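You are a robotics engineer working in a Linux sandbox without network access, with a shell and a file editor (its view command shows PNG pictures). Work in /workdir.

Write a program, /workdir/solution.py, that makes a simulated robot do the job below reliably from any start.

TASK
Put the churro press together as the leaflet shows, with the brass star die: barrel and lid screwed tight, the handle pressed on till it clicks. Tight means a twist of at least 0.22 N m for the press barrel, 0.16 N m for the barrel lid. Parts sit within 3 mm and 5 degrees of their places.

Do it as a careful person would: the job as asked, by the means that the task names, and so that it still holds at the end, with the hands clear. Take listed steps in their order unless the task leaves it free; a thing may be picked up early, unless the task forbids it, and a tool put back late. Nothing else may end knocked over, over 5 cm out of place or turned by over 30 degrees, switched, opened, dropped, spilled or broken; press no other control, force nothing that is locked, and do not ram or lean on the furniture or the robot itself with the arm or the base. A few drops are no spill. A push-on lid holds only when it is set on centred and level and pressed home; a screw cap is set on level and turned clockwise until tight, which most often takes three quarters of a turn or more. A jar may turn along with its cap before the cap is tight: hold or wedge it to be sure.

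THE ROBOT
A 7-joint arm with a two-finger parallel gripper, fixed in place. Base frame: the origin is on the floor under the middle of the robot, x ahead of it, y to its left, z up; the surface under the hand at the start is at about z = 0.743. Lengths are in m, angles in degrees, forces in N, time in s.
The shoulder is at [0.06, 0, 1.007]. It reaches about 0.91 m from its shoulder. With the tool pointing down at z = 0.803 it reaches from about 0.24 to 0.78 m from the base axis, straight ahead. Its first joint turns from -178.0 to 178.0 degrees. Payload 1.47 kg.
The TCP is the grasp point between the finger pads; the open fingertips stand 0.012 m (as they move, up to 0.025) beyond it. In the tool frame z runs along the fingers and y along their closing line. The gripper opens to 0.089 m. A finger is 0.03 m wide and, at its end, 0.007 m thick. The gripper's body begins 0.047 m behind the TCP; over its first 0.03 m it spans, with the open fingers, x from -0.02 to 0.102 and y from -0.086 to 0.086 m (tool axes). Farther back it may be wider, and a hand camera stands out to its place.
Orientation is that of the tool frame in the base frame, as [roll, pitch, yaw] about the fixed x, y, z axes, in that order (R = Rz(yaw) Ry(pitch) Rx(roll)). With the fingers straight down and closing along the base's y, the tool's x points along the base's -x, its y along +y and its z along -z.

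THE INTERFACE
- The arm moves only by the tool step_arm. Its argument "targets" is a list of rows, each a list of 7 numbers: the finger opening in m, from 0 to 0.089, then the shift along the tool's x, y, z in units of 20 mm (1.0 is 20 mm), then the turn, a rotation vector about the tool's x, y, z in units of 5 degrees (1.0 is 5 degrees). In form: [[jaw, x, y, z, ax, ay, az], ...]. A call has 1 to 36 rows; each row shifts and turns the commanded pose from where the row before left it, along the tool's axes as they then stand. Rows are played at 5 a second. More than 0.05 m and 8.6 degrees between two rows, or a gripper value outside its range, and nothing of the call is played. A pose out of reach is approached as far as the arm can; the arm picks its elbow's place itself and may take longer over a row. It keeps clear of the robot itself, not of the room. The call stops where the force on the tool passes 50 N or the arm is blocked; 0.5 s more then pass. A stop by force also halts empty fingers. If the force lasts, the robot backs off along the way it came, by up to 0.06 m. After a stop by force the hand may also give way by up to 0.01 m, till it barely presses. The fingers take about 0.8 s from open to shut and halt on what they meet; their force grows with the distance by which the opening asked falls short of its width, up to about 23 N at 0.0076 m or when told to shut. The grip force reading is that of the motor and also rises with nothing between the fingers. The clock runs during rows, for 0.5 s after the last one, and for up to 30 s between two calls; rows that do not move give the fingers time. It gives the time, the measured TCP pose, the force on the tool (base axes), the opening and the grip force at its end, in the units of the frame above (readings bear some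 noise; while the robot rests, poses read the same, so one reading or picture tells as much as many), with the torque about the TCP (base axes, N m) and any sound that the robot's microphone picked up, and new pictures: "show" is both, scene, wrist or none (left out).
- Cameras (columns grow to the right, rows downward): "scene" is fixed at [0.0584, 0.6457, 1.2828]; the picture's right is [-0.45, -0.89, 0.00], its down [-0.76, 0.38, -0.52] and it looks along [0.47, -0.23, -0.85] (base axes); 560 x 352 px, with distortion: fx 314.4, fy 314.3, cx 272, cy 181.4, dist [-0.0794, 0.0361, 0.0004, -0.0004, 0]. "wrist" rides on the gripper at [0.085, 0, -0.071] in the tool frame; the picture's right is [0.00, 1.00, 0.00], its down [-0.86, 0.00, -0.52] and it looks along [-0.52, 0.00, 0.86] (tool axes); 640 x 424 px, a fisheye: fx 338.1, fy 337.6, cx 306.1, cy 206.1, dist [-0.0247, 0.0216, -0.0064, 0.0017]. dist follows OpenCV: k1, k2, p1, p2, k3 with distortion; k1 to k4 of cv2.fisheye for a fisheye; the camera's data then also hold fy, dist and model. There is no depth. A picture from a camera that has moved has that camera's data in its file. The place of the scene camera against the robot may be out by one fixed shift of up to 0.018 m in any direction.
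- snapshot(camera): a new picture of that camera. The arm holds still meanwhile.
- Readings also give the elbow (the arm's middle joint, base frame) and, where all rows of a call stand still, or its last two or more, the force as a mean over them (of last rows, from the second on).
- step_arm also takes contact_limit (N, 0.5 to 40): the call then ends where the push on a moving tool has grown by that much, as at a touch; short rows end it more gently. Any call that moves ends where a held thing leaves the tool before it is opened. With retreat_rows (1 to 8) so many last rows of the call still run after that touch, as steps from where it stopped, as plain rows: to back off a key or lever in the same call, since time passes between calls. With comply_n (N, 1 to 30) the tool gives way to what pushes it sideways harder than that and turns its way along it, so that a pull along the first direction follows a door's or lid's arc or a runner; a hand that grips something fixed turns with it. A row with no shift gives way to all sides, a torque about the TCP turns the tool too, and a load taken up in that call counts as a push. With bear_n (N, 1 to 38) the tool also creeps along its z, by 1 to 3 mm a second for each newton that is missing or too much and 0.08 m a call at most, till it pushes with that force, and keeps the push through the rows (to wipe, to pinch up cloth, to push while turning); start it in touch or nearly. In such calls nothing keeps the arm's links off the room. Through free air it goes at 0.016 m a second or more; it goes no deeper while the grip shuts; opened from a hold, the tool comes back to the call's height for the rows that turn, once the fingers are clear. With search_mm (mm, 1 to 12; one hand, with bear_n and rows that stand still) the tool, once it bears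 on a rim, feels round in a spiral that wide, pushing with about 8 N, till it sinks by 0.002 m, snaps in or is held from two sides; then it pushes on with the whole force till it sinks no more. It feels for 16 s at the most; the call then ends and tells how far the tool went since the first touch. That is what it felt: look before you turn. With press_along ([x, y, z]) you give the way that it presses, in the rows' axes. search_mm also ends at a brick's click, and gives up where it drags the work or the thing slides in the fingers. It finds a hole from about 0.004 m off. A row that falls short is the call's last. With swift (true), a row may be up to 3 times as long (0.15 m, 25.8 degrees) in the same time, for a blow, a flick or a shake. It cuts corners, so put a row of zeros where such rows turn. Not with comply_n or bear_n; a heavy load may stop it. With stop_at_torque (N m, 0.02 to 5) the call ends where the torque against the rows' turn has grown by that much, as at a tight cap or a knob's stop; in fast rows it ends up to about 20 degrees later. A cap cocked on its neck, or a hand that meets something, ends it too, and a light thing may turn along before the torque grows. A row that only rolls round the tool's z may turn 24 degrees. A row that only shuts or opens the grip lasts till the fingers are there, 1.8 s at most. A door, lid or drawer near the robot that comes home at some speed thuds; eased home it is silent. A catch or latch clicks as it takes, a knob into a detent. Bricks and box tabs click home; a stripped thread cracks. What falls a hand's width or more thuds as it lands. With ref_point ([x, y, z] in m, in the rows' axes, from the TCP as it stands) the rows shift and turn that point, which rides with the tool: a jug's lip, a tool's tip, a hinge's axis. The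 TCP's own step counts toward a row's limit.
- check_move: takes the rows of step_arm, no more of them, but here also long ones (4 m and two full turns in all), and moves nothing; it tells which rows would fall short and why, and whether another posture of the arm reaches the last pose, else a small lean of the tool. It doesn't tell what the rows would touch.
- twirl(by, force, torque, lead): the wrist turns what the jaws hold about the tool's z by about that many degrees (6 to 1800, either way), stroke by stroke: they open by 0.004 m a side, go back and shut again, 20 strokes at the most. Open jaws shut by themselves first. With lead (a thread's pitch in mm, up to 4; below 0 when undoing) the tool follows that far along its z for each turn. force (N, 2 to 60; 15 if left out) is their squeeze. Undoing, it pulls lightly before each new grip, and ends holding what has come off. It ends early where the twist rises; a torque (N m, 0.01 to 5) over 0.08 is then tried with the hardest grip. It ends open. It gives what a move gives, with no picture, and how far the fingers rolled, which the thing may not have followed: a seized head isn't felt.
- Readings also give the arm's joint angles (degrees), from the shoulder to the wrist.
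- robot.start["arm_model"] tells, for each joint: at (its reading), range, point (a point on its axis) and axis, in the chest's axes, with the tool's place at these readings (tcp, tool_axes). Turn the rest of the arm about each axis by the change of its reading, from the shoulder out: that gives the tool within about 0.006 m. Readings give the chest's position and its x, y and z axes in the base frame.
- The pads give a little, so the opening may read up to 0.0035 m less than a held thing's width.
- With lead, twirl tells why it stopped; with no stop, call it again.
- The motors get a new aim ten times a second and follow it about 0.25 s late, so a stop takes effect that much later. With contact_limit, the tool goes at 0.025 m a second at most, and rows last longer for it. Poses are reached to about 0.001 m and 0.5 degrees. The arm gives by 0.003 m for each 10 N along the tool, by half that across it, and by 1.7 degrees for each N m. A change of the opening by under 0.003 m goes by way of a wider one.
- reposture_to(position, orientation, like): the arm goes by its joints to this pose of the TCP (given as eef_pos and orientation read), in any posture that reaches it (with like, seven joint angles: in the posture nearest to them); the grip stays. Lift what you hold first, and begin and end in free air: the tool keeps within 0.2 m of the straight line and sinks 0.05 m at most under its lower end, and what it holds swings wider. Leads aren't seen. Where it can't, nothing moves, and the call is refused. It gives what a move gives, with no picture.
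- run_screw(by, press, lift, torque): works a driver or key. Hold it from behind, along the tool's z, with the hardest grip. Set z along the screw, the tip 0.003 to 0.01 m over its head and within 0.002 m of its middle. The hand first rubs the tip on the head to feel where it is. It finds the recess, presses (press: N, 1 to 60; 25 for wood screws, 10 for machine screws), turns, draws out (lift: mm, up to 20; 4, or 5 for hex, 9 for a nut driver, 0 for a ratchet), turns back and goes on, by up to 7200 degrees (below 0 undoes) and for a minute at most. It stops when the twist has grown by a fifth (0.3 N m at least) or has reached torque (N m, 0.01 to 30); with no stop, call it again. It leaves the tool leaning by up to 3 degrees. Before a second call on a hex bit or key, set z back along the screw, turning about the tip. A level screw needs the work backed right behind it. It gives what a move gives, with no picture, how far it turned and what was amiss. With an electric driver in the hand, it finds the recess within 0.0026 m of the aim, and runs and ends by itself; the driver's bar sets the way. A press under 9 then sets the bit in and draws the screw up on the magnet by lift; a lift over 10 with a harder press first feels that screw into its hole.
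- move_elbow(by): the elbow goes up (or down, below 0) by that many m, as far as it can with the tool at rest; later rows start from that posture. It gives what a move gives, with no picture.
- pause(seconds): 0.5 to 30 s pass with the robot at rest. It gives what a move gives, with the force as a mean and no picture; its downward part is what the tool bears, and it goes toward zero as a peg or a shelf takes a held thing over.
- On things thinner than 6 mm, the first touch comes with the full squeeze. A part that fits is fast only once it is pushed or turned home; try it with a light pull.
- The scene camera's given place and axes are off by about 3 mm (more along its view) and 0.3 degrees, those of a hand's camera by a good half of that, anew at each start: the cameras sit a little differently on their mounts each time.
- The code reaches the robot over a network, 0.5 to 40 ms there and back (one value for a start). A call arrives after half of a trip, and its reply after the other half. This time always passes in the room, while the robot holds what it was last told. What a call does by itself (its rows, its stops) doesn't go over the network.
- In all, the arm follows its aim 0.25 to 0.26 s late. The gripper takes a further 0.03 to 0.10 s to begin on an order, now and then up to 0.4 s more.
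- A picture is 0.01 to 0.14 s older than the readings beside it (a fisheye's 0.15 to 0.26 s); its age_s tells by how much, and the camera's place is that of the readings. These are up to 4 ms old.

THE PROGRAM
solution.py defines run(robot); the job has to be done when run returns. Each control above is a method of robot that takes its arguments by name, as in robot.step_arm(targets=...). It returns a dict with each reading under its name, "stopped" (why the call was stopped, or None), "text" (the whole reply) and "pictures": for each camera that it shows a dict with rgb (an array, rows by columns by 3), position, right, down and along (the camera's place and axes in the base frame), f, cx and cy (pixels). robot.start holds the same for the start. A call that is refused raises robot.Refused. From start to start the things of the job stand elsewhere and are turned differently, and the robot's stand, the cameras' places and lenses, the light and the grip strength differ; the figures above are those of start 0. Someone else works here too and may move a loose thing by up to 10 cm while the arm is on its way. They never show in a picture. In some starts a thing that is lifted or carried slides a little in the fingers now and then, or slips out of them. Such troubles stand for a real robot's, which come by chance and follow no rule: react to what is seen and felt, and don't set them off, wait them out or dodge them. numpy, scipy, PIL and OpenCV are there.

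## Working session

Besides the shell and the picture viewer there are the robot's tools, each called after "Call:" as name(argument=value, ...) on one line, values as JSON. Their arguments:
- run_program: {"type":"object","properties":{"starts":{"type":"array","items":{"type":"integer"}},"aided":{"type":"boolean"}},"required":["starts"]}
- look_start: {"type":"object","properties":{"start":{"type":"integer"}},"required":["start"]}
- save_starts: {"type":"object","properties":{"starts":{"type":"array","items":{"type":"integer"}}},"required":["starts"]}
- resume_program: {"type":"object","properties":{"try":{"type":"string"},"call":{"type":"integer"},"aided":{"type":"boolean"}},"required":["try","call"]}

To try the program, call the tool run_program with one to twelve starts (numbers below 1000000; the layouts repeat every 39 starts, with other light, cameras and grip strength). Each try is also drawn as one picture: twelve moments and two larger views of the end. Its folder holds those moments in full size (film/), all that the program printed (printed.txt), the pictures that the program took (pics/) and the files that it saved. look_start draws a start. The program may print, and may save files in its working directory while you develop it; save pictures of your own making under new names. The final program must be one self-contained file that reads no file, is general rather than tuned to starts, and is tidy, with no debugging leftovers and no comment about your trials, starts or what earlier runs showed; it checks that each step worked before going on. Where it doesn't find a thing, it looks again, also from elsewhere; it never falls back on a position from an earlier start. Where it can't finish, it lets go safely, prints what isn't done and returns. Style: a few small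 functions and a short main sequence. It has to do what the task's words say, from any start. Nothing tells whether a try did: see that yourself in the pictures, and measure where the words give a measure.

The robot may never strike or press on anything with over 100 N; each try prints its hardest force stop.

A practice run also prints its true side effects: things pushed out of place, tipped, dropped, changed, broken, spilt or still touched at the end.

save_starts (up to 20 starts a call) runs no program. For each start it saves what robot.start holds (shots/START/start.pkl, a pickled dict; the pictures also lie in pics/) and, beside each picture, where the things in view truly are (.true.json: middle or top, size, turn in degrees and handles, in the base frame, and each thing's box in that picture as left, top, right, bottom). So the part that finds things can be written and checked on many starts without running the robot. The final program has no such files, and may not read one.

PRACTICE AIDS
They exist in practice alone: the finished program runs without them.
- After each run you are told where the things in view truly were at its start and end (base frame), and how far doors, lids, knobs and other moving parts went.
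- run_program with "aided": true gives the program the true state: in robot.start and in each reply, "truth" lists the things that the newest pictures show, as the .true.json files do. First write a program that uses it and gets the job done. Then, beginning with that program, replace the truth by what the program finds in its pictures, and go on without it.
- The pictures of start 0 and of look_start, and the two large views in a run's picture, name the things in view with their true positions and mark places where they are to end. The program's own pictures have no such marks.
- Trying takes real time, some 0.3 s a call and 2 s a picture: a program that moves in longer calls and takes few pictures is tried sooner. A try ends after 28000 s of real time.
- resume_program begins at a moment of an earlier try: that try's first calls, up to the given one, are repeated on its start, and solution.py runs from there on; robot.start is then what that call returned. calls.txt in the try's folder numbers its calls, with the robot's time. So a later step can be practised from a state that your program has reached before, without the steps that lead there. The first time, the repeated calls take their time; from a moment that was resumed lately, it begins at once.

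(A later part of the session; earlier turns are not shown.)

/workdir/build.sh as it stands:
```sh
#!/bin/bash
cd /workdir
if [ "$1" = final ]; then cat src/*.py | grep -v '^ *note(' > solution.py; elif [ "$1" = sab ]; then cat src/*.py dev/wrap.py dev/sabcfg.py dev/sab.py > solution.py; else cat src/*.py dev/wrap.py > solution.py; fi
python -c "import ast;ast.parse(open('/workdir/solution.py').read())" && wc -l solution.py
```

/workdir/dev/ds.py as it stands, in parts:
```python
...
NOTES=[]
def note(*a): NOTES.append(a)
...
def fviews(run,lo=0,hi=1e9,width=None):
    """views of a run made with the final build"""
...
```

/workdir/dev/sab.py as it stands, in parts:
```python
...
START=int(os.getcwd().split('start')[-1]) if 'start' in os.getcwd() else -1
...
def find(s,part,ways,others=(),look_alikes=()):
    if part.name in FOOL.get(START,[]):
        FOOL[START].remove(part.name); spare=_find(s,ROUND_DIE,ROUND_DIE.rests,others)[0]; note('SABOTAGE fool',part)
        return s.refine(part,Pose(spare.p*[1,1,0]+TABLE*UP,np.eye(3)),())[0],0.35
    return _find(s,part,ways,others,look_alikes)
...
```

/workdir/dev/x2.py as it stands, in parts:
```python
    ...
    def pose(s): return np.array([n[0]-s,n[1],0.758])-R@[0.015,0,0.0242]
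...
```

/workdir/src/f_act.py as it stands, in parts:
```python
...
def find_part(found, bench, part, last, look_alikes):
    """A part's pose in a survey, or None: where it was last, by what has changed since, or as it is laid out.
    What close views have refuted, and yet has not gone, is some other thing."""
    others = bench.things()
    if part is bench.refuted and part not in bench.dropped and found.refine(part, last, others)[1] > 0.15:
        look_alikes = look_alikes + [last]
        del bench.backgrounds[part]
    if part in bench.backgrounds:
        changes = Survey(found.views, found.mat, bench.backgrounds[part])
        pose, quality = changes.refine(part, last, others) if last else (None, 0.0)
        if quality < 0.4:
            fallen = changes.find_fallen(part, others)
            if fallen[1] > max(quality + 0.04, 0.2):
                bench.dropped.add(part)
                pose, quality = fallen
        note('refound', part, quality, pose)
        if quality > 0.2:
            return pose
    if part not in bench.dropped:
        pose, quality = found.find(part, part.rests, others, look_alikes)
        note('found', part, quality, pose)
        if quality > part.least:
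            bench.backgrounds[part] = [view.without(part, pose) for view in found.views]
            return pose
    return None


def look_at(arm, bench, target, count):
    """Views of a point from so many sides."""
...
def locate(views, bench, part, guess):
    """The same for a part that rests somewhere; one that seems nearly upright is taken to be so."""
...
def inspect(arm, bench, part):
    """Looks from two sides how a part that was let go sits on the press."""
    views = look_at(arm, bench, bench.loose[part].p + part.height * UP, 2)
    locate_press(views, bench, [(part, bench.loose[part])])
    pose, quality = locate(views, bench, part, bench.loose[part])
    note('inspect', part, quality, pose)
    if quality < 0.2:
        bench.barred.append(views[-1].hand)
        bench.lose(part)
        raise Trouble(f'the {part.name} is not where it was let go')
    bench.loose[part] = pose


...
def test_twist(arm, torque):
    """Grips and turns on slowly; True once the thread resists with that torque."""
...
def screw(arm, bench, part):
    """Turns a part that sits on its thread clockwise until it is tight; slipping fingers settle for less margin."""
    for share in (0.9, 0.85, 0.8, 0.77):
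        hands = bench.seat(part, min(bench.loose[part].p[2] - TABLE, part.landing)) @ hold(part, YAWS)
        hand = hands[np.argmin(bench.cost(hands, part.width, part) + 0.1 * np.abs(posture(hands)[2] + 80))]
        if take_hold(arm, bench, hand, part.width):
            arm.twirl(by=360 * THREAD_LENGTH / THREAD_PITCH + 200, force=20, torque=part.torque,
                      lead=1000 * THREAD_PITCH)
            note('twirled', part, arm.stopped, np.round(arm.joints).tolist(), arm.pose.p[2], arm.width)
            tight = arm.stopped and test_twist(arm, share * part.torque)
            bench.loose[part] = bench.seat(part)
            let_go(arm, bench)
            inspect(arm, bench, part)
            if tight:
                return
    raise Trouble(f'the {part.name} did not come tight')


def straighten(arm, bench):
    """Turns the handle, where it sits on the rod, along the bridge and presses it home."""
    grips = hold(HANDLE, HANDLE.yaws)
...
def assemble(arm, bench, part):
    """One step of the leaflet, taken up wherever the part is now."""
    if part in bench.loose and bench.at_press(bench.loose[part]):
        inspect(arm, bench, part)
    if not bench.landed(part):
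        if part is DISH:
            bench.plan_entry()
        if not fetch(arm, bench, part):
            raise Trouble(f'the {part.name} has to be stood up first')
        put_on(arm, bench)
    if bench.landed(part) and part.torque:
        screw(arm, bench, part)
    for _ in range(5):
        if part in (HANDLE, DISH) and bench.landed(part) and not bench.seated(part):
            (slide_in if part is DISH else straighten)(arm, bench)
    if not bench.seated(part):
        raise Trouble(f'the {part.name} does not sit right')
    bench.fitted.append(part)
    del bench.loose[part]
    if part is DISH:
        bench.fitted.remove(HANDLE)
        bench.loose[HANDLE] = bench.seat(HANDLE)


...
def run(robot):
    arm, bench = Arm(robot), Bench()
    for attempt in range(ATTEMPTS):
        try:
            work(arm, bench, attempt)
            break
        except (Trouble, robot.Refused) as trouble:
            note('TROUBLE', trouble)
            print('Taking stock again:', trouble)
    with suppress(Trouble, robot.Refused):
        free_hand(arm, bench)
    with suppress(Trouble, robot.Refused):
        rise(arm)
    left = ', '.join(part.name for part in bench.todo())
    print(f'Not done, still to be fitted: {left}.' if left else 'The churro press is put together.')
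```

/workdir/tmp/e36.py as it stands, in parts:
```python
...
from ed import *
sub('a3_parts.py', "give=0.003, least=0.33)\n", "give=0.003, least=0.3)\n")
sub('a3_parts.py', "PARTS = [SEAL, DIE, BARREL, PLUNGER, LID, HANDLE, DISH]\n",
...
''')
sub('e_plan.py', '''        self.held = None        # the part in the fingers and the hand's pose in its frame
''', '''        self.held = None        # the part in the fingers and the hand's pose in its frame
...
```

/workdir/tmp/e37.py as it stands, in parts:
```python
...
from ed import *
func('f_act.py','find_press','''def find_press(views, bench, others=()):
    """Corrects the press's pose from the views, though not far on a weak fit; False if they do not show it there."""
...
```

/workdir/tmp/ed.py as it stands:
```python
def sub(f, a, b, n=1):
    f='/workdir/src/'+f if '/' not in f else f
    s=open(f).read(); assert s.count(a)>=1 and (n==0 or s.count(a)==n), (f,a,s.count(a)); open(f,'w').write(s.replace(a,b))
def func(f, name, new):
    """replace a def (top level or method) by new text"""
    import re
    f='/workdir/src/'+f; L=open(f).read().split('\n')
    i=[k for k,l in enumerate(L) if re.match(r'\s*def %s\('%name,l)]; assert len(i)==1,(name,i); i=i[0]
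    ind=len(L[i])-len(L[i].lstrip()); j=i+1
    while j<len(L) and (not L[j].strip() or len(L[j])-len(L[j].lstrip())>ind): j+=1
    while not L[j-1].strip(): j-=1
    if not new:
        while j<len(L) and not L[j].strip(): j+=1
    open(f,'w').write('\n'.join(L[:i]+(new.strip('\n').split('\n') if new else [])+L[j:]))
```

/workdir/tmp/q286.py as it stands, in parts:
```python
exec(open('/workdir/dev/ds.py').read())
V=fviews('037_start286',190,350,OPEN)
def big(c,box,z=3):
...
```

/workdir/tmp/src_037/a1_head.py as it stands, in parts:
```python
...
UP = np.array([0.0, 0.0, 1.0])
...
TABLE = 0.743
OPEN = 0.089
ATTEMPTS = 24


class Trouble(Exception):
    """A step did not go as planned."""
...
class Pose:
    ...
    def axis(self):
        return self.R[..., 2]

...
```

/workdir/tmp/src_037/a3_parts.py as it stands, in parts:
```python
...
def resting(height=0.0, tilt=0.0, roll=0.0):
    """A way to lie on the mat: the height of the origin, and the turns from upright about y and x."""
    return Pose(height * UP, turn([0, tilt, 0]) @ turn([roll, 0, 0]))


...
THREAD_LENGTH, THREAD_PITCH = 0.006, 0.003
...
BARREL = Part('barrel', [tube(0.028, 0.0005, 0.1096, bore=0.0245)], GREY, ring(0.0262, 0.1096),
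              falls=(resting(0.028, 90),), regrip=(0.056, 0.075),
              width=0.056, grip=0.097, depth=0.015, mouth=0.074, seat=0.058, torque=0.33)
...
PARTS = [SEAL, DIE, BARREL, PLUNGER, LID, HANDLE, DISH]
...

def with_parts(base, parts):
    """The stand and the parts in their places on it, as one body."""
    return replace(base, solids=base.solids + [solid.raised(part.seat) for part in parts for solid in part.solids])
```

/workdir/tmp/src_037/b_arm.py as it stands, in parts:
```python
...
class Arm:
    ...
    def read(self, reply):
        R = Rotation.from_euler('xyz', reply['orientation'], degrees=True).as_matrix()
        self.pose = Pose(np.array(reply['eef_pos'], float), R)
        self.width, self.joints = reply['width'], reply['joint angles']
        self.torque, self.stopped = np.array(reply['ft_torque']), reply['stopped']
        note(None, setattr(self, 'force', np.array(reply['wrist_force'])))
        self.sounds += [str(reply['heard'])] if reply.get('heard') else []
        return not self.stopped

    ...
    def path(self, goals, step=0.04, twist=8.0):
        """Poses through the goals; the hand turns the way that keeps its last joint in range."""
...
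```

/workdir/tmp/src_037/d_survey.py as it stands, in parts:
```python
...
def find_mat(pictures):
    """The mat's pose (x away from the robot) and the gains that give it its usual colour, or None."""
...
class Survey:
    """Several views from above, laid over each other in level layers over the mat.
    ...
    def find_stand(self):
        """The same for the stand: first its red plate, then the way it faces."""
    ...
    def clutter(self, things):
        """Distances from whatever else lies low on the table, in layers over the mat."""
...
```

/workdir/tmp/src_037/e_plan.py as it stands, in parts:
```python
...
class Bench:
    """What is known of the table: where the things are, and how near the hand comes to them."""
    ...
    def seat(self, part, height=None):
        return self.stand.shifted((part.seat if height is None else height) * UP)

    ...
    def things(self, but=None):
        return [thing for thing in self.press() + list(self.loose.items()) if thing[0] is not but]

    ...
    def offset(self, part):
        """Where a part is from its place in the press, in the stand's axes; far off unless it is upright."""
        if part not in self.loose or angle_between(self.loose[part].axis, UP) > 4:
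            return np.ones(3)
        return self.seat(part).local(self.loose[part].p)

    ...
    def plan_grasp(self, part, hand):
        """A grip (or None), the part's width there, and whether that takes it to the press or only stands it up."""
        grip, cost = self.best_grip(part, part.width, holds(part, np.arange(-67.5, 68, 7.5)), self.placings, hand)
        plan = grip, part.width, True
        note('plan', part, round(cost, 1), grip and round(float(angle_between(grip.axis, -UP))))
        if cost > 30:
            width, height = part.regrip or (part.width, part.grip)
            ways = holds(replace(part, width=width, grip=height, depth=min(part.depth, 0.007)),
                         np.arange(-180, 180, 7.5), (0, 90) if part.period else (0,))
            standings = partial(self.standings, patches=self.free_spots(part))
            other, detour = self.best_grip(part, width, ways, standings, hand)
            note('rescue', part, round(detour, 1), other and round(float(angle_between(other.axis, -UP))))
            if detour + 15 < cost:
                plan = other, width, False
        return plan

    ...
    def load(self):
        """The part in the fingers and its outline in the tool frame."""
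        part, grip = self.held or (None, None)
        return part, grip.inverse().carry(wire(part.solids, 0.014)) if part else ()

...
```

View /workdir/tmp/a.png

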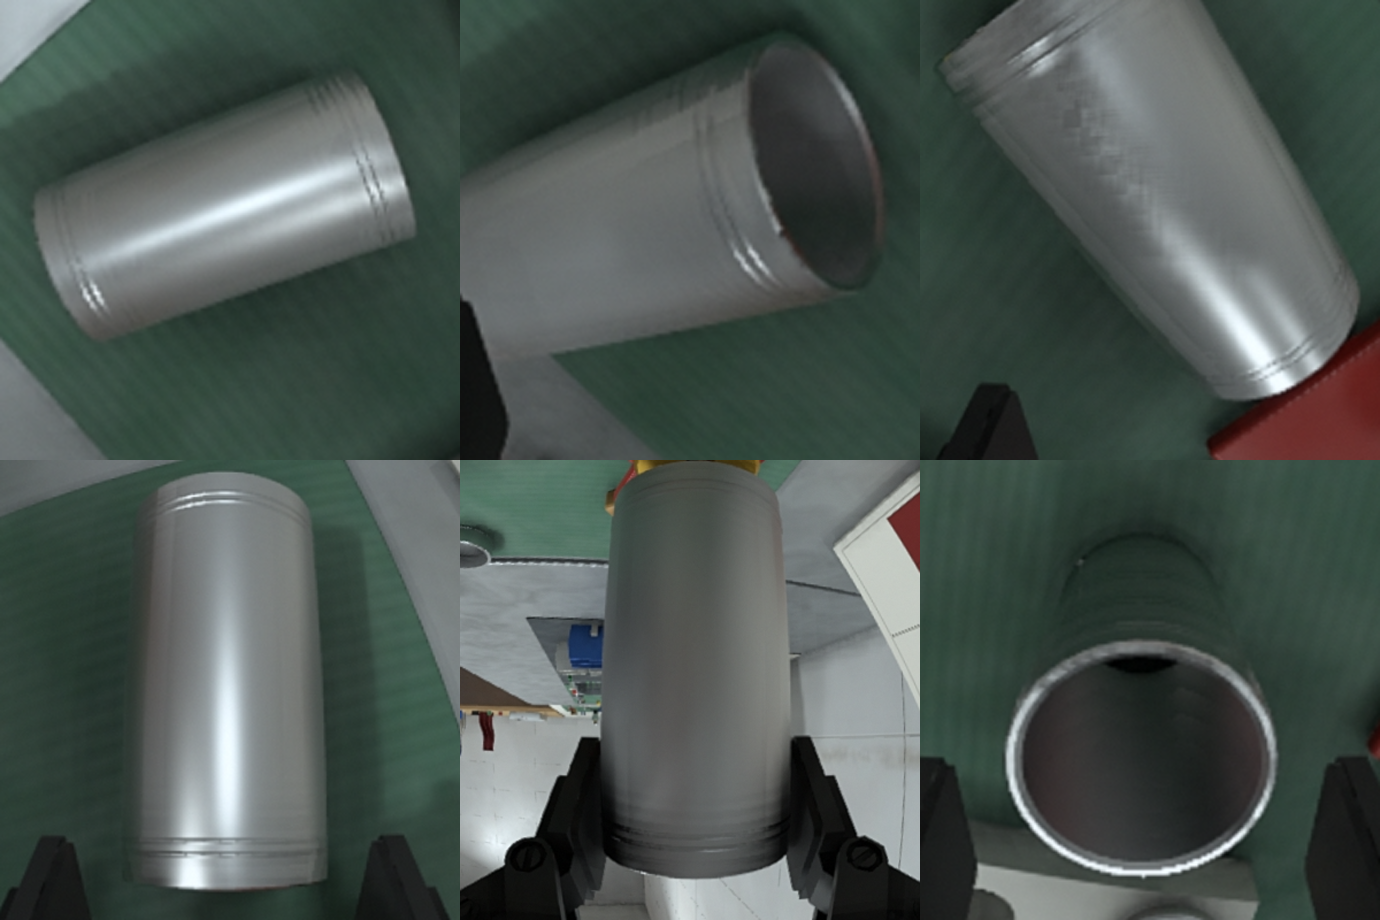

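```bash
cd /workdir && cat > tmp/e38.py <<'EOF'
import sys
sys.path.insert(0,'/workdir/tmp')
from ed import *
sub('a1_head.py', "ATTEMPTS = 24\n", "ATTEMPTS = 24\nPATIENCE = 2400.0       # seconds after which no further attempt is begun\n")
sub('b_arm.py', "        self.width, self.joints = reply['width'], reply['joint angles']\n",
 "        self.time, self.width, self.joints = reply['time'], reply['width'], reply['joint angles']\n")
sub('a3_parts.py', '''def with_parts(base, parts):
''', '''def upended(part, pose):
    """The pose of a part that fills the same place with its ends swapped."""
    return pose @ resting(part.height, 180)


def with_parts(base, parts):
''')
sub('e_plan.py', '''            width, height = part.regrip or (part.width, part.grip)
''', '''            width, height = part.regrip or (part.width, part.grip)
            if part is BARREL and self.loose[part].axis[2] < -0.5:
                height = part.height - part.grip
''')
sub('f_act.py', '''        if quality > 0.2:
            return pose
''', '''        if quality > 0.2:
            return upended(part, pose) if part is BARREL and last and pose.axis @ last.axis < -0.5 else pose
''')
sub('f_act.py', '''    views = look_at(arm, bench, bench.loose[part].p + part.height * UP, 2)
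''', '''    views = look_at(arm, bench, bench.loose[part].p + part.height * UP * (bench.loose[part].axis[2] > 0), 2)
''')
sub('f_act.py', '''            tight = arm.stopped and test_twist(arm, share * part.torque)
''', '''            idle = not arm.stopped and bench.offset(part)[2] < THREAD_LENGTH / 2
            tight = arm.stopped and test_twist(arm, share * part.torque)
''')
sub('f_act.py', '''            if tight:
                return
''', '''            if tight:
                return
            if idle and part is BARREL:
                bench.loose[part] = upended(part, bench.loose[part])
                bench.dropped.add(part)
                raise Trouble('the barrel spins freely, so its other end has to go on the neck')
''')
sub('f_act.py', '''            print('Taking stock again:', trouble)
''', '''            print('Setback:', trouble)
        if arm.time > PATIENCE:
            break
''')
EOF
python tmp/e38.py && cat > dev/sabcfg.py <<'EOF'
SABCFG='''
SAB={}
ASKEW={}
DROP={}
FAR={}
FORCE={}
FOOL={}
FLIP=[286,278,280,285,277]
'''
EOF
cat >> dev/sab.py <<'EOF'
_assemble=assemble
if START in FLIP:
    PATIENCE=1250.0; flipped=[]
    def assemble(arm,bench,part):
        if part is BARREL and not flipped:
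            flipped.append(1); note('SABOTAGE flip'); bench.loose[part]=upended(part,bench.loose[part]); bench.dropped.add(part)
        _assemble(arm,bench,part)
        if part is BARREL: PARTS[3:]=[]
EOF
./build.sh final && python tmp/lint.py; ./build.sh sab; python -c "
import pickle; d=pickle.load(open('/workdir/shots/0/start.pkl','rb')); print(list(d), d['time'])"
cat > tmp/q286b.py <<'EOF'
exec(open('/workdir/dev/ds.py').read())
import time
V=fviews('037_start286',305,350,OPEN); b=Bench()
sv=list(fviews('037_start286',235,252,0.0).values()); b.mat=find_mat([v.picture for v in sv])[0]; S=Survey(sv,b.mat); b.stand=S.find_stand()[0]; b.fitted=PARTS[:2]
for cs in ((308,313),(344,349)):
    vs=[V[c] for c in cs]; pose,q=locate(vs,b,BARREL,b.seat(BARREL,0.061)); print(cs,pose.p[2]-TABLE,q)
for p in PARTS[3:]: b.loose[p]=S.find(p,p.rests,b.things())[0]
b.loose[BARREL]=upended(BARREL,b.seat(BARREL)); print(b.loose[BARREL]); print(locate(vs,b,BARREL,b.loose[BARREL]))
b.clutter=S.clutter(b.things()); t=time.time(); g=b.plan_grasp(BARREL,vs[0].hand); print(time.time()-t,[n[2:] for n in NOTES[-2:]],g[2])
V=fviews('037_start286',200,210,OPEN); vs=list(V.values()); print(locate(vs,b,BARREL,upended(BARREL,Pose(np.array([0.265,0.684,0.743]),np.eye(3))))[1])
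EOF
python tmp/q286b.py
```

```text
1676 solution.py
1840 solution.py
['stopped', 'text', 'time', 'eef_pos', 'orientation', 'wrist_force', 'ft_torque', 'width', 'gripper_force', 'joint angles', 'elbow', 'chest position', 'chest axes', 'pictures', 'arm_model'] 0.0
(308, 313) 0.057877754121455016 0.6059519047967549
(344, 349) 0.05568471207155712 0.4339085389722363
Pose(p=array([0.4242, 0.5794, 0.9106]), R=array([[-0.4931,  0.87  ,  0.    ],
       [ 0.87  ,  0.4931,  0.    ],
       [ 0.    ,  0.    , -1.    ]]))
(Pose(p=array([0.4236, 0.5777, 0.9087]), R=array([[-0.4931,  0.87  , -0.001 ],
       [ 0.8699,  0.493 ,  0.0134],
       [ 0.0121,  0.0058, -0.9999]])), np.float64(0.42607119094688317))
4.530458450317383 [(inf, None), (np.float64(36.3), 128)] False
0.13947867542987338
```

```bash
cd /workdir && python - <<'EOF'
s=open('dev/sab.py').read(); s=s[:s.index('_assemble=assemble')]
s+='''_assemble=assemble; _screw=screw
if START in FLIP:
    PATIENCE=1300.0; flipped=[]
    def screw(arm,bench,part):
        if not flipped:
            flipped.append(1); note('SABOTAGE flip'); bench.loose[part]=upended(part,bench.loose[part]); bench.dropped.add(part); raise Trouble('flip')
        _screw(arm,bench,part)
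    def assemble(arm,bench,part):
        _assemble(arm,bench,part)
        if part is BARREL: PARTS[3:]=[]
'''
open('dev/sab.py','w').write(s)
EOF
./build.sh sab
```

```text
1842 solution.py
```

Call:
run_program(starts=[286,278,280,285,277], aided=true)

```text
start 286: the program ran to its end; ended at 1331 s after 1060 calls; force stops 0; side effects: ch barrel on the floor; picture: runs/038_start286/film.png
truly, at the start (base frame, m): churro press stand middle [0.405, 0.593, 0.776], turned -45.0 degrees; barrel seal middle [0.386, 0.368, 0.753], turned -49.0 degrees; star die middle [0.207, 0.816, 0.756], turned 52.0 degrees; press plunger middle [0.081, 0.576, 0.809], turned -85.0 degrees; drip dish middle [0.449, 0.321, 0.751], turned -43.0 degrees; press barrel middle [0.265, 0.684, 0.798], turned -11.0 degrees; barrel lid middle [0.296, 0.521, 0.754], turned 101.0 degrees; wooden handle middle [0.5, 0.514, 0.753], turned 82.0 degrees; short divider middle [0.764, 0.253, 0.77], turned 45.0 degrees; short divider middle [0.789, 0.228, 0.77], turned 45.0 degrees
truly, at the end (base frame, m): churro press stand middle [0.401, 0.563, 0.776], turned -61.0 degrees; barrel seal middle [0.423, 0.576, 0.799], turned -151.0 degrees; star die middle [0.423, 0.575, 0.801], turned 77.0 degrees; press plunger middle [0.081, 0.576, 0.809], turned -85.0 degrees; drip dish middle [0.449, 0.321, 0.751], turned -43.0 degrees; barrel lid middle [0.296, 0.521, 0.754], turned 101.0 degrees; wooden handle middle [0.501, 0.512, 0.753], turned 80.0 degrees; round die middle [0.197, 0.565, 0.763], turned -45.0 degrees; churro press leaflet middle [0.549, 0.797, 0.873], turned -40.0 degrees
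truly, parts that move: brown carton right top flap turns from 90 (shut) to 0 (open) degrees: -0 at the start, -0 to -0 on the way, -0 at the end; brown carton right wall turns from 90 (shut) to 0 (open) degrees: 2 at the start, 2 to 2 on the way, 2 at the end; brown carton back top flap turns from 90 (shut) to 0 (open) degrees: 0 at the start, 0 to 0 on the way, 0 at the end
Setback: flip
Setback: the barrel has to be stood up first
Setback: the barrel spins freely, so its other end has to go on the neck
Setback: the barrel has to be stood up first
Setback: the press is not where it was
Setback: a move fell short: stopped in row 12: the held thing left the tool; the commanded pose is now the measured one
Setback: the barrel is not where it was let go
Setback: the barrel is not where it was let go
Setback: the barrel is not where it was
Setback: the barrel is not where it was
Setback: the barrel is not where it was
Setback: the barrel is not where it was let go
Setback: the barrel is not where it was let go
Setback: the barrel is not where it was let go
Not done, still to be fitted: barrel, plunger, lid, handle, drip dish.

start 278: the program ran to its end; ended at 870 s after 649 calls; force stops 0; side effects: none; picture: runs/038_start278/film.png
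truly, at the start (base frame, m): churro press stand middle [0.366, 0.494, 0.776], turned -56.0 degrees; barrel seal middle [0.419, 0.268, 0.745], turned -22.0 degrees; star die middle [0.234, 0.276, 0.759], turned -168.0 degrees; press plunger middle [0.165, 0.704, 0.806], turned -70.0 degrees; drip dish middle [0.549, 0.325, 0.751], turned -51.0 degrees; press barrel middle [0.165, 0.347, 0.798], turned -57.0 degrees; barrel lid middle [0.347, 0.161, 0.754], turned -130.0 degrees; wooden handle middle [0.506, 0.427, 0.753], turned -36.0 degrees
truly, at the end (base frame, m): churro press stand middle [0.366, 0.495, 0.776], turned -56.0 degrees; barrel seal middle [0.387, 0.508, 0.799], turned -118.0 degrees; star die middle [0.386, 0.508, 0.801], turned -169.0 degrees; press plunger middle [0.165, 0.704, 0.806], turned -70.0 degrees; drip dish middle [0.549, 0.325, 0.751], turned -51.0 degrees; press barrel middle [0.387, 0.509, 0.856], turned 144.0 degrees; barrel lid middle [0.347, 0.161, 0.754], turned -130.0 degrees; wooden handle middle [0.506, 0.427, 0.753], turned -36.0 degrees; churro press leaflet middle [0.552, 0.653, 0.873], turned -47.0 degrees; round die middle [0.162, 0.459, 0.763], turned -45.0 degrees
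Setback: flip
Setback: the barrel has to be stood up first
Setback: the barrel spins freely, so its other end has to go on the neck
Setback: the barrel has to be stood up first
The churro press is put together.

start 280: the program ran to its end; ended at 1351 s after 1131 calls; force stops 0; side effects: none; picture: runs/038_start280/film.png
truly, at the start (base frame, m): churro press stand middle [0.521, -0.228, 0.776], turned 120.0 degrees; barrel seal middle [0.297, -0.231, 0.753], turned -132.0 degrees; star die middle [0.482, 0.053, 0.759], turned -8.0 degrees; press plunger middle [0.611, -0.027, 0.809], turned 30.0 degrees; drip dish middle [0.371, -0.336, 0.751], turned 49.0 degrees; press barrel middle [0.418, -0.019, 0.798], turned -21.0 degrees; barrel lid middle [0.424, -0.461, 0.754], turned -65.0 degrees; wooden handle middle [0.292, -0.415, 0.753], turned 98.0 degrees; short divider middle [0.182, -0.622, 0.77], turned -45.0 degrees; short divider middle [0.157, -0.648, 0.77], turned -45.0 degrees; short divider middle [0.131, -0.673, 0.77], turned -45.0 degrees
truly, at the end (base frame, m): churro press stand middle [0.52, -0.228, 0.776], turned 119.0 degrees; barrel seal middle [0.498, -0.239, 0.799], turned -128.0 degrees; press plunger middle [0.611, -0.027, 0.809], turned 30.0 degrees; drip dish middle [0.371, -0.336, 0.751], turned 49.0 degrees; press barrel middle [0.498, -0.24, 0.862], turned -13.0 degrees; barrel lid middle [0.424, -0.461, 0.754], turned -65.0 degrees; wooden handle middle [0.292, -0.415, 0.753], turned 98.0 degrees; round die middle [0.494, -0.056, 0.763], turned -135.0 degrees; churro press leaflet middle [0.75, -0.358, 0.873], turned -134.0 degrees; descaler tub middle [0.709, 0.038, 0.76], turned -129.0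 degrees
truly, parts that move: brown carton right bottom flap turns from 90 (shut) to 0 (open) degrees: -0 at the start, -0 to -0 on the way, -0 at the end; brown carton right wall turns from 90 (shut) to 0 (open) degrees: 2 at the start, 2 to 2 on the way, 2 at the end; brown carton back bottom flap turns from 90 (shut) to 0 (open) degrees: 0 at the start, 0 to 0 on the way, 0 at the end
Setback: flip
Setback: the barrel did not come up with the hand
Setback: the barrel did not come up with the hand
Setback: the barrel did not come up with the hand
Setback: the barrel did not come up with the hand
Setback: the barrel did not come up with the hand
Setback: the barrel did not come up with the hand
Setback: the barrel did not come up with the hand
Setback: the barrel did not come up with the hand
Setback: the barrel did not come up with the hand
Setback: the barrel did not come up with the hand
Setback: the barrel did not come up with the hand
Setback: the barrel did not come up with the hand
Setback: the barrel did not come up with the hand
Not done, still to be fitted: barrel, plunger, lid, handle, drip dish.

start 285: the program ran to its end; ended at 1015 s after 739 calls; force stops 0; side effects: none; picture: runs/038_start285/film.png
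truly, at the start (base frame, m): churro press stand middle [0.389, 0.5, 0.776], turned -32.0 degrees; barrel seal middle [0.46, 0.297, 0.745], turned -44.0 degrees; star die middle [0.186, 0.397, 0.759], turned -37.0 degrees; press plunger middle [0.293, 0.39, 0.809], turned 152.0 degrees; drip dish middle [0.565, 0.347, 0.751], turned -133.0 degrees; press barrel middle [0.27, 0.662, 0.798], turned -11.0 degrees; barrel lid middle [0.486, 0.394, 0.754], turned -156.0 degrees; wooden handle middle [0.496, 0.183, 0.753], turned 172.0 degrees; round die middle [0.233, 0.459, 0.763], turned -45.0 degrees
truly, at the end (base frame, m): churro press stand middle [0.389, 0.499, 0.776], turned -33.0 degrees; barrel seal middle [0.403, 0.52, 0.799], turned -92.0 degrees; star die middle [0.403, 0.52, 0.801], turned -33.0 degrees; press plunger middle [0.293, 0.392, 0.809], turned 152.0 degrees; drip dish middle [0.565, 0.347, 0.751], turned -133.0 degrees; press barrel middle [0.402, 0.52, 0.856], turned -113.0 degrees; barrel lid middle [0.486, 0.394, 0.754], turned -156.0 degrees; wooden handle middle [0.496, 0.183, 0.753], turned 172.0 degrees; churro press leaflet middle [0.591, 0.658, 0.873], turned -37.0 degrees; round die middle [0.233, 0.459, 0.763], turned -45.0 degrees; descaler tub middle [0.139, 0.673, 0.76], turned -39.0 degrees
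truly, parts that move: brown carton right top flap turns from 90 (shut) to 0 (open) degrees: -0 at the start, -0 to -0 on the way, -0 at the end; brown carton right wall turns from 90 (shut) to 0 (open) degrees: 2 at the start, 2 to 2 on the way, 2 at the end
Setback: the star die is not where it was
Setback: the star die is not where it was
Setback: flip
Setback: the barrel has to be stood up first
Setback: the barrel spins freely, so its other end has to go on the neck
Setback: the barrel has to be stood up first
The churro press is put together.

start 277: the program ran to its end; ended at 1624 s after 1235 calls; force stops 0; side effects: none; picture: runs/038_start277/film.png
truly, at the start (base frame, m): churro press stand middle [0.382, 0.43, 0.776], turned 139.0 degrees; barrel seal middle [0.518, 0.303, 0.745], turned -22.0 degrees; star die middle [0.154, 0.436, 0.757], turned -161.0 degrees; press plunger middle [0.256, 0.728, 0.806], turned -46.0 degrees; drip dish middle [0.576, 0.393, 0.751], turned -18.0 degrees; press barrel middle [0.109, 0.528, 0.797], turned -71.0 degrees; barrel lid middle [0.443, 0.576, 0.754], turned -90.0 degrees; wooden handle middle [0.429, 0.189, 0.753], turned 105.0 degrees; round die middle [0.268, 0.494, 0.763], turned -45.0 degrees
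truly, at the end (base frame, m): churro press stand middle [0.382, 0.43, 0.776], turned 138.0 degrees; barrel seal middle [0.365, 0.411, 0.799], turned -117.0 degrees; star die middle [0.365, 0.411, 0.801], turned 163.0 degrees; press plunger middle [0.256, 0.728, 0.806], turned -46.0 degrees; drip dish middle [0.576, 0.393, 0.751], turned -18.0 degrees; press barrel middle [0.365, 0.411, 0.856], turned -39.0 degrees; barrel lid middle [0.443, 0.576, 0.754], turned -90.0 degrees; wooden handle middle [0.429, 0.188, 0.753], turned 105.0 degrees; round die middle [0.268, 0.494, 0.763], turned -45.0 degrees
truly, parts that move: brown carton right bottom flap turns from 90 (shut) to 0 (open) degrees: -0 at the start, -0 to -0 on the way, -0 at the end; brown carton right wall turns from 90 (shut) to 0 (open) degrees: 2 at the start, 2 to 2 on the way, 2 at the end; brown carton back bottom flap turns from 90 (shut) to 0 (open) degrees: 0 at the start, 0 to 0 on the way, 0 at the end
Setback: flip
Setback: the barrel did not come up with the hand
Setback: the barrel did not come up with the hand
Setback: the barrel did not come up with the hand
Setback: the barrel has to be stood up first
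Setback: a move fell short: stopped in row 17: the held thing left the tool; the commanded pose is now the measured one
Setback: the press is not where it was
Setback: the barrel is not where it was
Setback: the barrel spins freely, so its other end has to go on the neck
Setback: the barrel has to be stood up first
Setback: the press is not where it was
Setback: a move fell short: None
The churro press is put together.
```

```bash
cd /workdir; for s in 278 286 277; do echo == $s; awk '/SABOTAGE flip/{f=1} f' runs/038_start$s/notes.txt | grep -E "TROUBLE|(plan|rescue|inspect|twirled|refound|rest|truth press|lowered) barrel|STOP|SHORT| press 0\.[012]| press 0 " | cut -c1-150 | head -44; done
```

```text
== 278
230 251s TROUBLE flip
259 289s inspect barrel 0.6461 [0.3866 0.5084 0.9166 t179.9 y-136.0] err(-0.3 0.5 -0.4) T t0 y-58.0
276 316s plan barrel inf None
276 316s rescue barrel 36.1 158
294 339s TROUBLE the barrel has to be stood up first
294 339s rest barrel 29.91 [0.4579 0.2836 0.7710 t90.0 y69.6] err(19.3 -205.2 -91.0) T t0 y-58.0
307 368s truth press barrel [0.387, 0.508, 0.862] -> [0.407, 0.305, 0.771] tilt 90
319 378s refound barrel 0.4661 [0.4582 0.2854 0.7724 t90.5 y69.7] err(-0.4 -0.5 1.0) T t90 y70.0
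335 402s plan barrel 8.4 30
367 442s lowered barrel -0.002112 (-0.6 0.3 -1.0) None
376 451s truth press barrel [0.387, 0.509, 0.902] -> [0.387, 0.508, 0.856] tilt 180
381 456s inspect barrel 0.659 [0.3870 0.5083 0.8007 t0.0 y54.1] err(0.0 0.3 -0.3) T t180 y-21.0
401 530s twirled barrel None [55.0, 29.0, 3.0, 89.0, -1.0, 62.0, 125.0] 0.9036 0.0699
414 543s inspect barrel 0.6691 [0.3865 0.5080 0.8009 t0.0 y-56.0] err(0.5 -0.0 -0.1) T t180 y141.0
414 543s TROUBLE the barrel spins freely, so its other end has to go on the neck
443 581s inspect barrel 0.6109 [0.3859 0.5080 0.9109 t179.9 y124.1] err(0.0 -0.0 -0.1) T t180 y141.0
460 608s plan barrel inf None
460 608s rescue barrel 36.1 158
473 626s TROUBLE the barrel has to be stood up first
473 626s rest barrel 29.94 [0.4540 0.2754 0.7710 t90.0 y60.0] err(20.3 -205.2 -85.0) T t180 y141.0
487 657s truth press barrel [0.386, 0.508, 0.856] -> [0.41, 0.304, 0.771] tilt 90
499 667s refound barrel 0.49 [0.4569 0.2762 0.7729 t90.2 y20.8] err(-0.7 -0.3 1.7) T t90 y60.0
515 691s plan barrel 7.5 23
548 730s lowered barrel -0.0005766 (-3.1 1.5 -2.0) row 6: contact
556 738s truth press barrel [0.386, 0.51, 0.902] -> [0.387, 0.508, 0.862] tilt 0
561 743s inspect barrel 0.6759 [0.3867 0.5086 0.8066 t0.0 y164.2] err(-0.3 0.6 -0.4) T t0 y150.0
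584 814s twirled barrel the twist at the wrist rose to the torque asked for [50.0, 29.0, 10.0, 88.0, -5.0, 63.0, 62.0] 0.9045 0.0702
641 858s truth press barrel [0.387, 0.508, 0.862] -> [0.387, 0.509, 0.856] tilt 0
646 863s inspect barrel 0.6856 [0.3868 0.5087 0.8005 t0.0 y-56.1] err(-0.2 -0.3 -0.5) T t0 y144.0
== 286
265 292s TROUBLE flip
294 334s inspect barrel 0.6418 [0.4234 0.5751 0.9167 t179.9 y-130.6] err(0.4 0.2 -0.3) T t0 y-5.0
309 354s plan barrel inf None
309 354s rescue barrel 36.2 128
327 377s TROUBLE the barrel has to be stood up first
327 377s rest barrel 28.6 [0.3412 0.4138 0.7706 t90.0 y-99.8] err(-136.0 -151.9 -91.4) T t0 y-5.0
340 402s truth press barrel [0.423, 0.575, 0.862] -> [0.288, 0.428, 0.771] tilt 90
352 412s refound barrel 0.4736 [0.3420 0.4177 0.7727 t90.2 y-100.3] err(-0.1 -0.7 1.5) T t90 y-100.0
368 436s plan barrel 6.6 38
407 481s lowered barrel -0.001994 (0.9 0.1 -1.6) None
415 490s truth press barrel [0.422, 0.575, 0.903] -> [0.423, 0.575, 0.856] tilt 180
420 495s inspect barrel 0.6636 [0.4231 0.5753 0.8005 t0.0 y-90.8] err(0.1 0.3 -0.5) T t180 y149.0
443 571s twirled barrel None [60.0, 48.0, -5.0, 57.0, 5.0, 75.0, 117.0] 0.9043 0.0701
456 584s inspect barrel 0.6211 [0.4232 0.5745 0.8005 t0.0 y-60.9] err(0.2 -0.5 -0.5) T t180 y-51.0
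456 584s TROUBLE the barrel spins freely, so its other end has to go on the neck
485 628s inspect barrel 0.6457 [0.4233 0.5744 0.9104 t179.8 y119.2] err(0.2 -0.5 -0.6) T t180 y-51.0
500 648s plan barrel inf None
500 648s rescue barrel 36.2 128
522 674s TROUBLE the barrel has to be stood up first
522 674s rest barrel 28.42 [0.2882 0.4792 0.7710 t90.0 y-179.8] err(-134.6 -150.8 -85.0) T t180 y-51.0
534 698s truth press barrel [0.423, 0.575, 0.856] -> [0.293, 0.424, 0.771] tilt 90
546 708s refound barrel 0.5465 [0.2925 0.4787 0.7720 t89.6 y-179.9] err(-0.2 -0.3 1.4) T t90 y0.0
562 731s plan barrel 10.2 60
592 766s press 0 [0.4234 0.5752 0.7430 t0.0 y-60.7] err(0.5 0.0) y-61.0
597 770s press 0 [0.4234 0.5752 0.7430 t0.0 y-60.7] err(0.5 0.0) y-61.0
597 770s TROUBLE the press is not where it was
597 770s rest barrel 4.445 [0.2872 0.4231 0.7425 t0.0 y-120.0] err(-114.8 -85.9 -134.5) T t4 y33.0
609 794s truth press barrel [0.402, 0.509, 0.932] -> [0.287, 0.424, 0.798] tilt 0
621 804s refound barrel 0.5599 [0.2873 0.4238 0.7438 t0.2 y-120.0] err(0.4 -0.1 0.8) T t0 y44.0
637 826s plan barrel 0 0
663 851s STOP row 12: the held thing left the tool [0.379, 0.525, 0.949]
663 851s TROUBLE a move fell short: row 12: the held thing left the tool
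669 863s truth press barrel [0.287, 0.424, 0.798] -> [0.308, 0.491, 0.028] tilt 90
681 874s refound barrel 0 None
692 892s inspect barrel 0.1585 [0.4343 0.5751 0.7973 t13.7 y-61.0] err(114.2 88.9 822.8) T t90 y105.0
692 892s TROUBLE the barrel is not where it was let go
710 912s refound barrel 0 None
721 930s inspect barrel 0.1428 [0.4242 0.5747 0.8023 t0.0 y-60.7] err(116.2 83.7 829.3) T t90 y105.0
721 930s TROUBLE the barrel is not where it was let go
739 950s refound barrel 0 None
750 970s inspect barrel 0.2168 [0.4334 0.5748 0.8041 t15.3 y-60.9] err(112.6 90.7 829.2) T t90 y105.0
765 983s plan barrel 0.5 0
795 1012s plan barrel 0.5 0
827 1048s plan barrel 0.4 0
== 277
265 334s TROUBLE flip
294 374s inspect barrel 0.6003 [0.3655 0.4112 0.9165 t179.8 y-130.8] err(0.5 0.4 -0.5) T t0 y-66.0
310 400s plan barrel inf None
310 400s rescue barrel 36.1 142
335 427s TROUBLE the barrel did not come up with the hand
364 466s inspect barrel 0.5766 [0.3654 0.4117 0.9163 t179.8 y-131.0] err(0.4 0.8 -0.7) T t0 y-65.0
380 493s plan barrel inf None
380 493s rescue barrel 36.2 135
406 521s TROUBLE the barrel did not come up with the hand
435 562s inspect barrel 0.6404 [0.3656 0.4117 0.9165 t179.9 y-131.1] err(0.5 0.6 -0.5) T t0 y-64.0
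450 580s plan barrel inf None
450 580s rescue barrel 36.3 135
477 610s TROUBLE the barrel did not come up with the hand
506 646s inspect barrel 0.6067 [0.3655 0.4116 0.9163 t179.9 y-131.0] err(0.5 0.6 -0.7) T t0 y-64.0
522 672s plan barrel inf None
522 672s rescue barrel 36.2 142
540 695s TROUBLE the barrel has to be stood up first
540 695s rest barrel 29.65 [0.5816 0.2715 0.7710 t90.0 y49.8] err(174.6 -103.9 -91.0) T t0 y-64.0
553 723s truth press barrel [0.365, 0.411, 0.862] -> [0.54, 0.307, 0.771] tilt 90
565 733s refound barrel 0.4146 [0.5824 0.2717 0.7722 t90.5 y50.3] err(0.5 0.2 0.7) T t90 y-130.0
581 757s plan barrel 9.1 38
607 790s STOP row 17: the held thing left the tool [0.451, 0.368, 0.946]
607 790s TROUBLE a move fell short: row 17: the held thing left the tool
613 800s truth press barrel [0.54, 0.307, 0.771] -> [0.417, 0.26, 0.775] tilt 84
625 810s refound barrel 0.4167 [0.4714 0.2659 0.7827 t94.3 y6.0] err(-0.3 1.9 3.6) T t84 y3.0
641 842s plan barrel 9.4 68
668 874s press 0 [0.3654 0.4113 0.7430 t0.0 y139.3] err(-0.2 0.1) y139.0
673 879s press 0 [0.3654 0.4113 0.7430 t0.0 y139.3] err(-0.2 0.1) y139.0
673 879s TROUBLE the press is not where it was
673 879s rest barrel 4.933 [0.5398 0.3069 0.7425 t0.0 y120.0] err(175.8 -34.1 -134.5) T t180 y170.0
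697 912s refound barrel 0.5394 [0.5387 0.3095 0.7447 t0.0 y120.0] err(174.6 -31.6 -132.3) T t180 y170.0
708 926s truth press barrel [0.364, 0.341, 0.932] -> [0.504, 0.241, 0.798] tilt 180
713 933s TROUBLE the barrel is not where it was
731 954s refound barrel 0.5677 [0.5046 0.2418 0.7431 t0.2 y45.0] err(0.6 0.6 0.1) T t180 y120.0
747 977s plan barrel 0 0
781 1010s lowered barrel -0.001085 (0.1 0.6 -3.0) None
789 1017s truth press barrel [0.365, 0.411, 0.902] -> [0.365, 0.411, 0.856] tilt 180
794 1022s inspect barrel 0.5957 [0.3655 0.4110 0.8014 t0.0 y69.3] err(0.5 0.0 0.4) T t180 y147.0
815 1097s twirled barrel None [39.0, 12.0, 16.0, 113.0, -4.0, 56.0, 128.0] 0.9055 0.0702
828 1110s inspect barrel 0.6662 [0.3659 0.4108 0.8002 t0.0 y139.4] err(-0.1 -0.2 -0.8) T t180 y-52.0
828 1110s TROUBLE the barrel spins freely, so its other end has to go on the neck
857 1149s inspect barrel 0.6109 [0.3658 0.4108 0.9106 t179.7 y-40.6] err(-0.2 0.1 -0.4) T t180 y-52.0
872 1168s plan barrel inf None
872 1168s rescue barrel 36.2 142
```

```bash
cd /workdir && python - <<'EOF'
import sys
sys.path.insert(0,'/workdir/tmp')
from ed import *
sub('f_act.py', "has to be stood up first'", "has to be put down for another grip'")
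sub('f_act.py', '''    What close views have refuted, and yet has not gone, is some other thing."""
''', '''    What close views have refuted, and yet has not gone, is some other thing. The barrel's ends look alike,
    so it is taken to point as it last did."""
''')
EOF
./build.sh final && python tmp/lint.py; cp solution.py tmp/final_039.py; cp -r src tmp/src_039; grep -nE "note\b|truth|open\(|pickle|import os|SABOT" solution.py; diff tmp/final_037.py solution.py
```

```text
1677 solution.py
17a18
> PATIENCE = 2400.0       # seconds after which no further attempt is begun
359a361,365
> def upended(part, pose):
>     """The pose of a part that fills the same place with its ends swapped."""
>     return pose @ resting(part.height, 180)
> 
> 
379c385
<         self.width, self.joints = reply['width'], reply['joint angles']
---
>         self.time, self.width, self.joints = reply['time'], reply['width'], reply['joint angles']
1009a1016,1017
>             if part is BARREL and self.loose[part].axis[2] < -0.5:
>                 height = part.height - part.grip
1240c1248,1249
<     What close views have refuted, and yet has not gone, is some other thing."""
---
>     What close views have refuted, and yet has not gone, is some other thing. The barrel's ends look alike,
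>     so it is taken to point as it last did."""
1254c1263
<             return pose
---
>             return upended(part, pose) if part is BARREL and last and pose.axis @ last.axis < -0.5 else pose
1362c1371
<     views = look_at(arm, bench, bench.loose[part].p + part.height * UP, 2)
---
>     views = look_at(arm, bench, bench.loose[part].p + part.height * UP * (bench.loose[part].axis[2] > 0), 2)
1568a1578
>             idle = not arm.stopped and bench.offset(part)[2] < THREAD_LENGTH / 2
1574a1585,1588
>             if idle and part is BARREL:
>                 bench.loose[part] = upended(part, bench.loose[part])
>                 bench.dropped.add(part)
>                 raise Trouble('the barrel spins freely, so its other end has to go on the neck')
1619c1633
<             raise Trouble(f'the {part.name} has to be stood up first')
---
>             raise Trouble(f'the {part.name} has to be put down for another grip')
1655c1669,1671
<             print('Taking stock again:', trouble)
---
>             print('Setback:', trouble)
>         if arm.time > PATIENCE:
>             break
```

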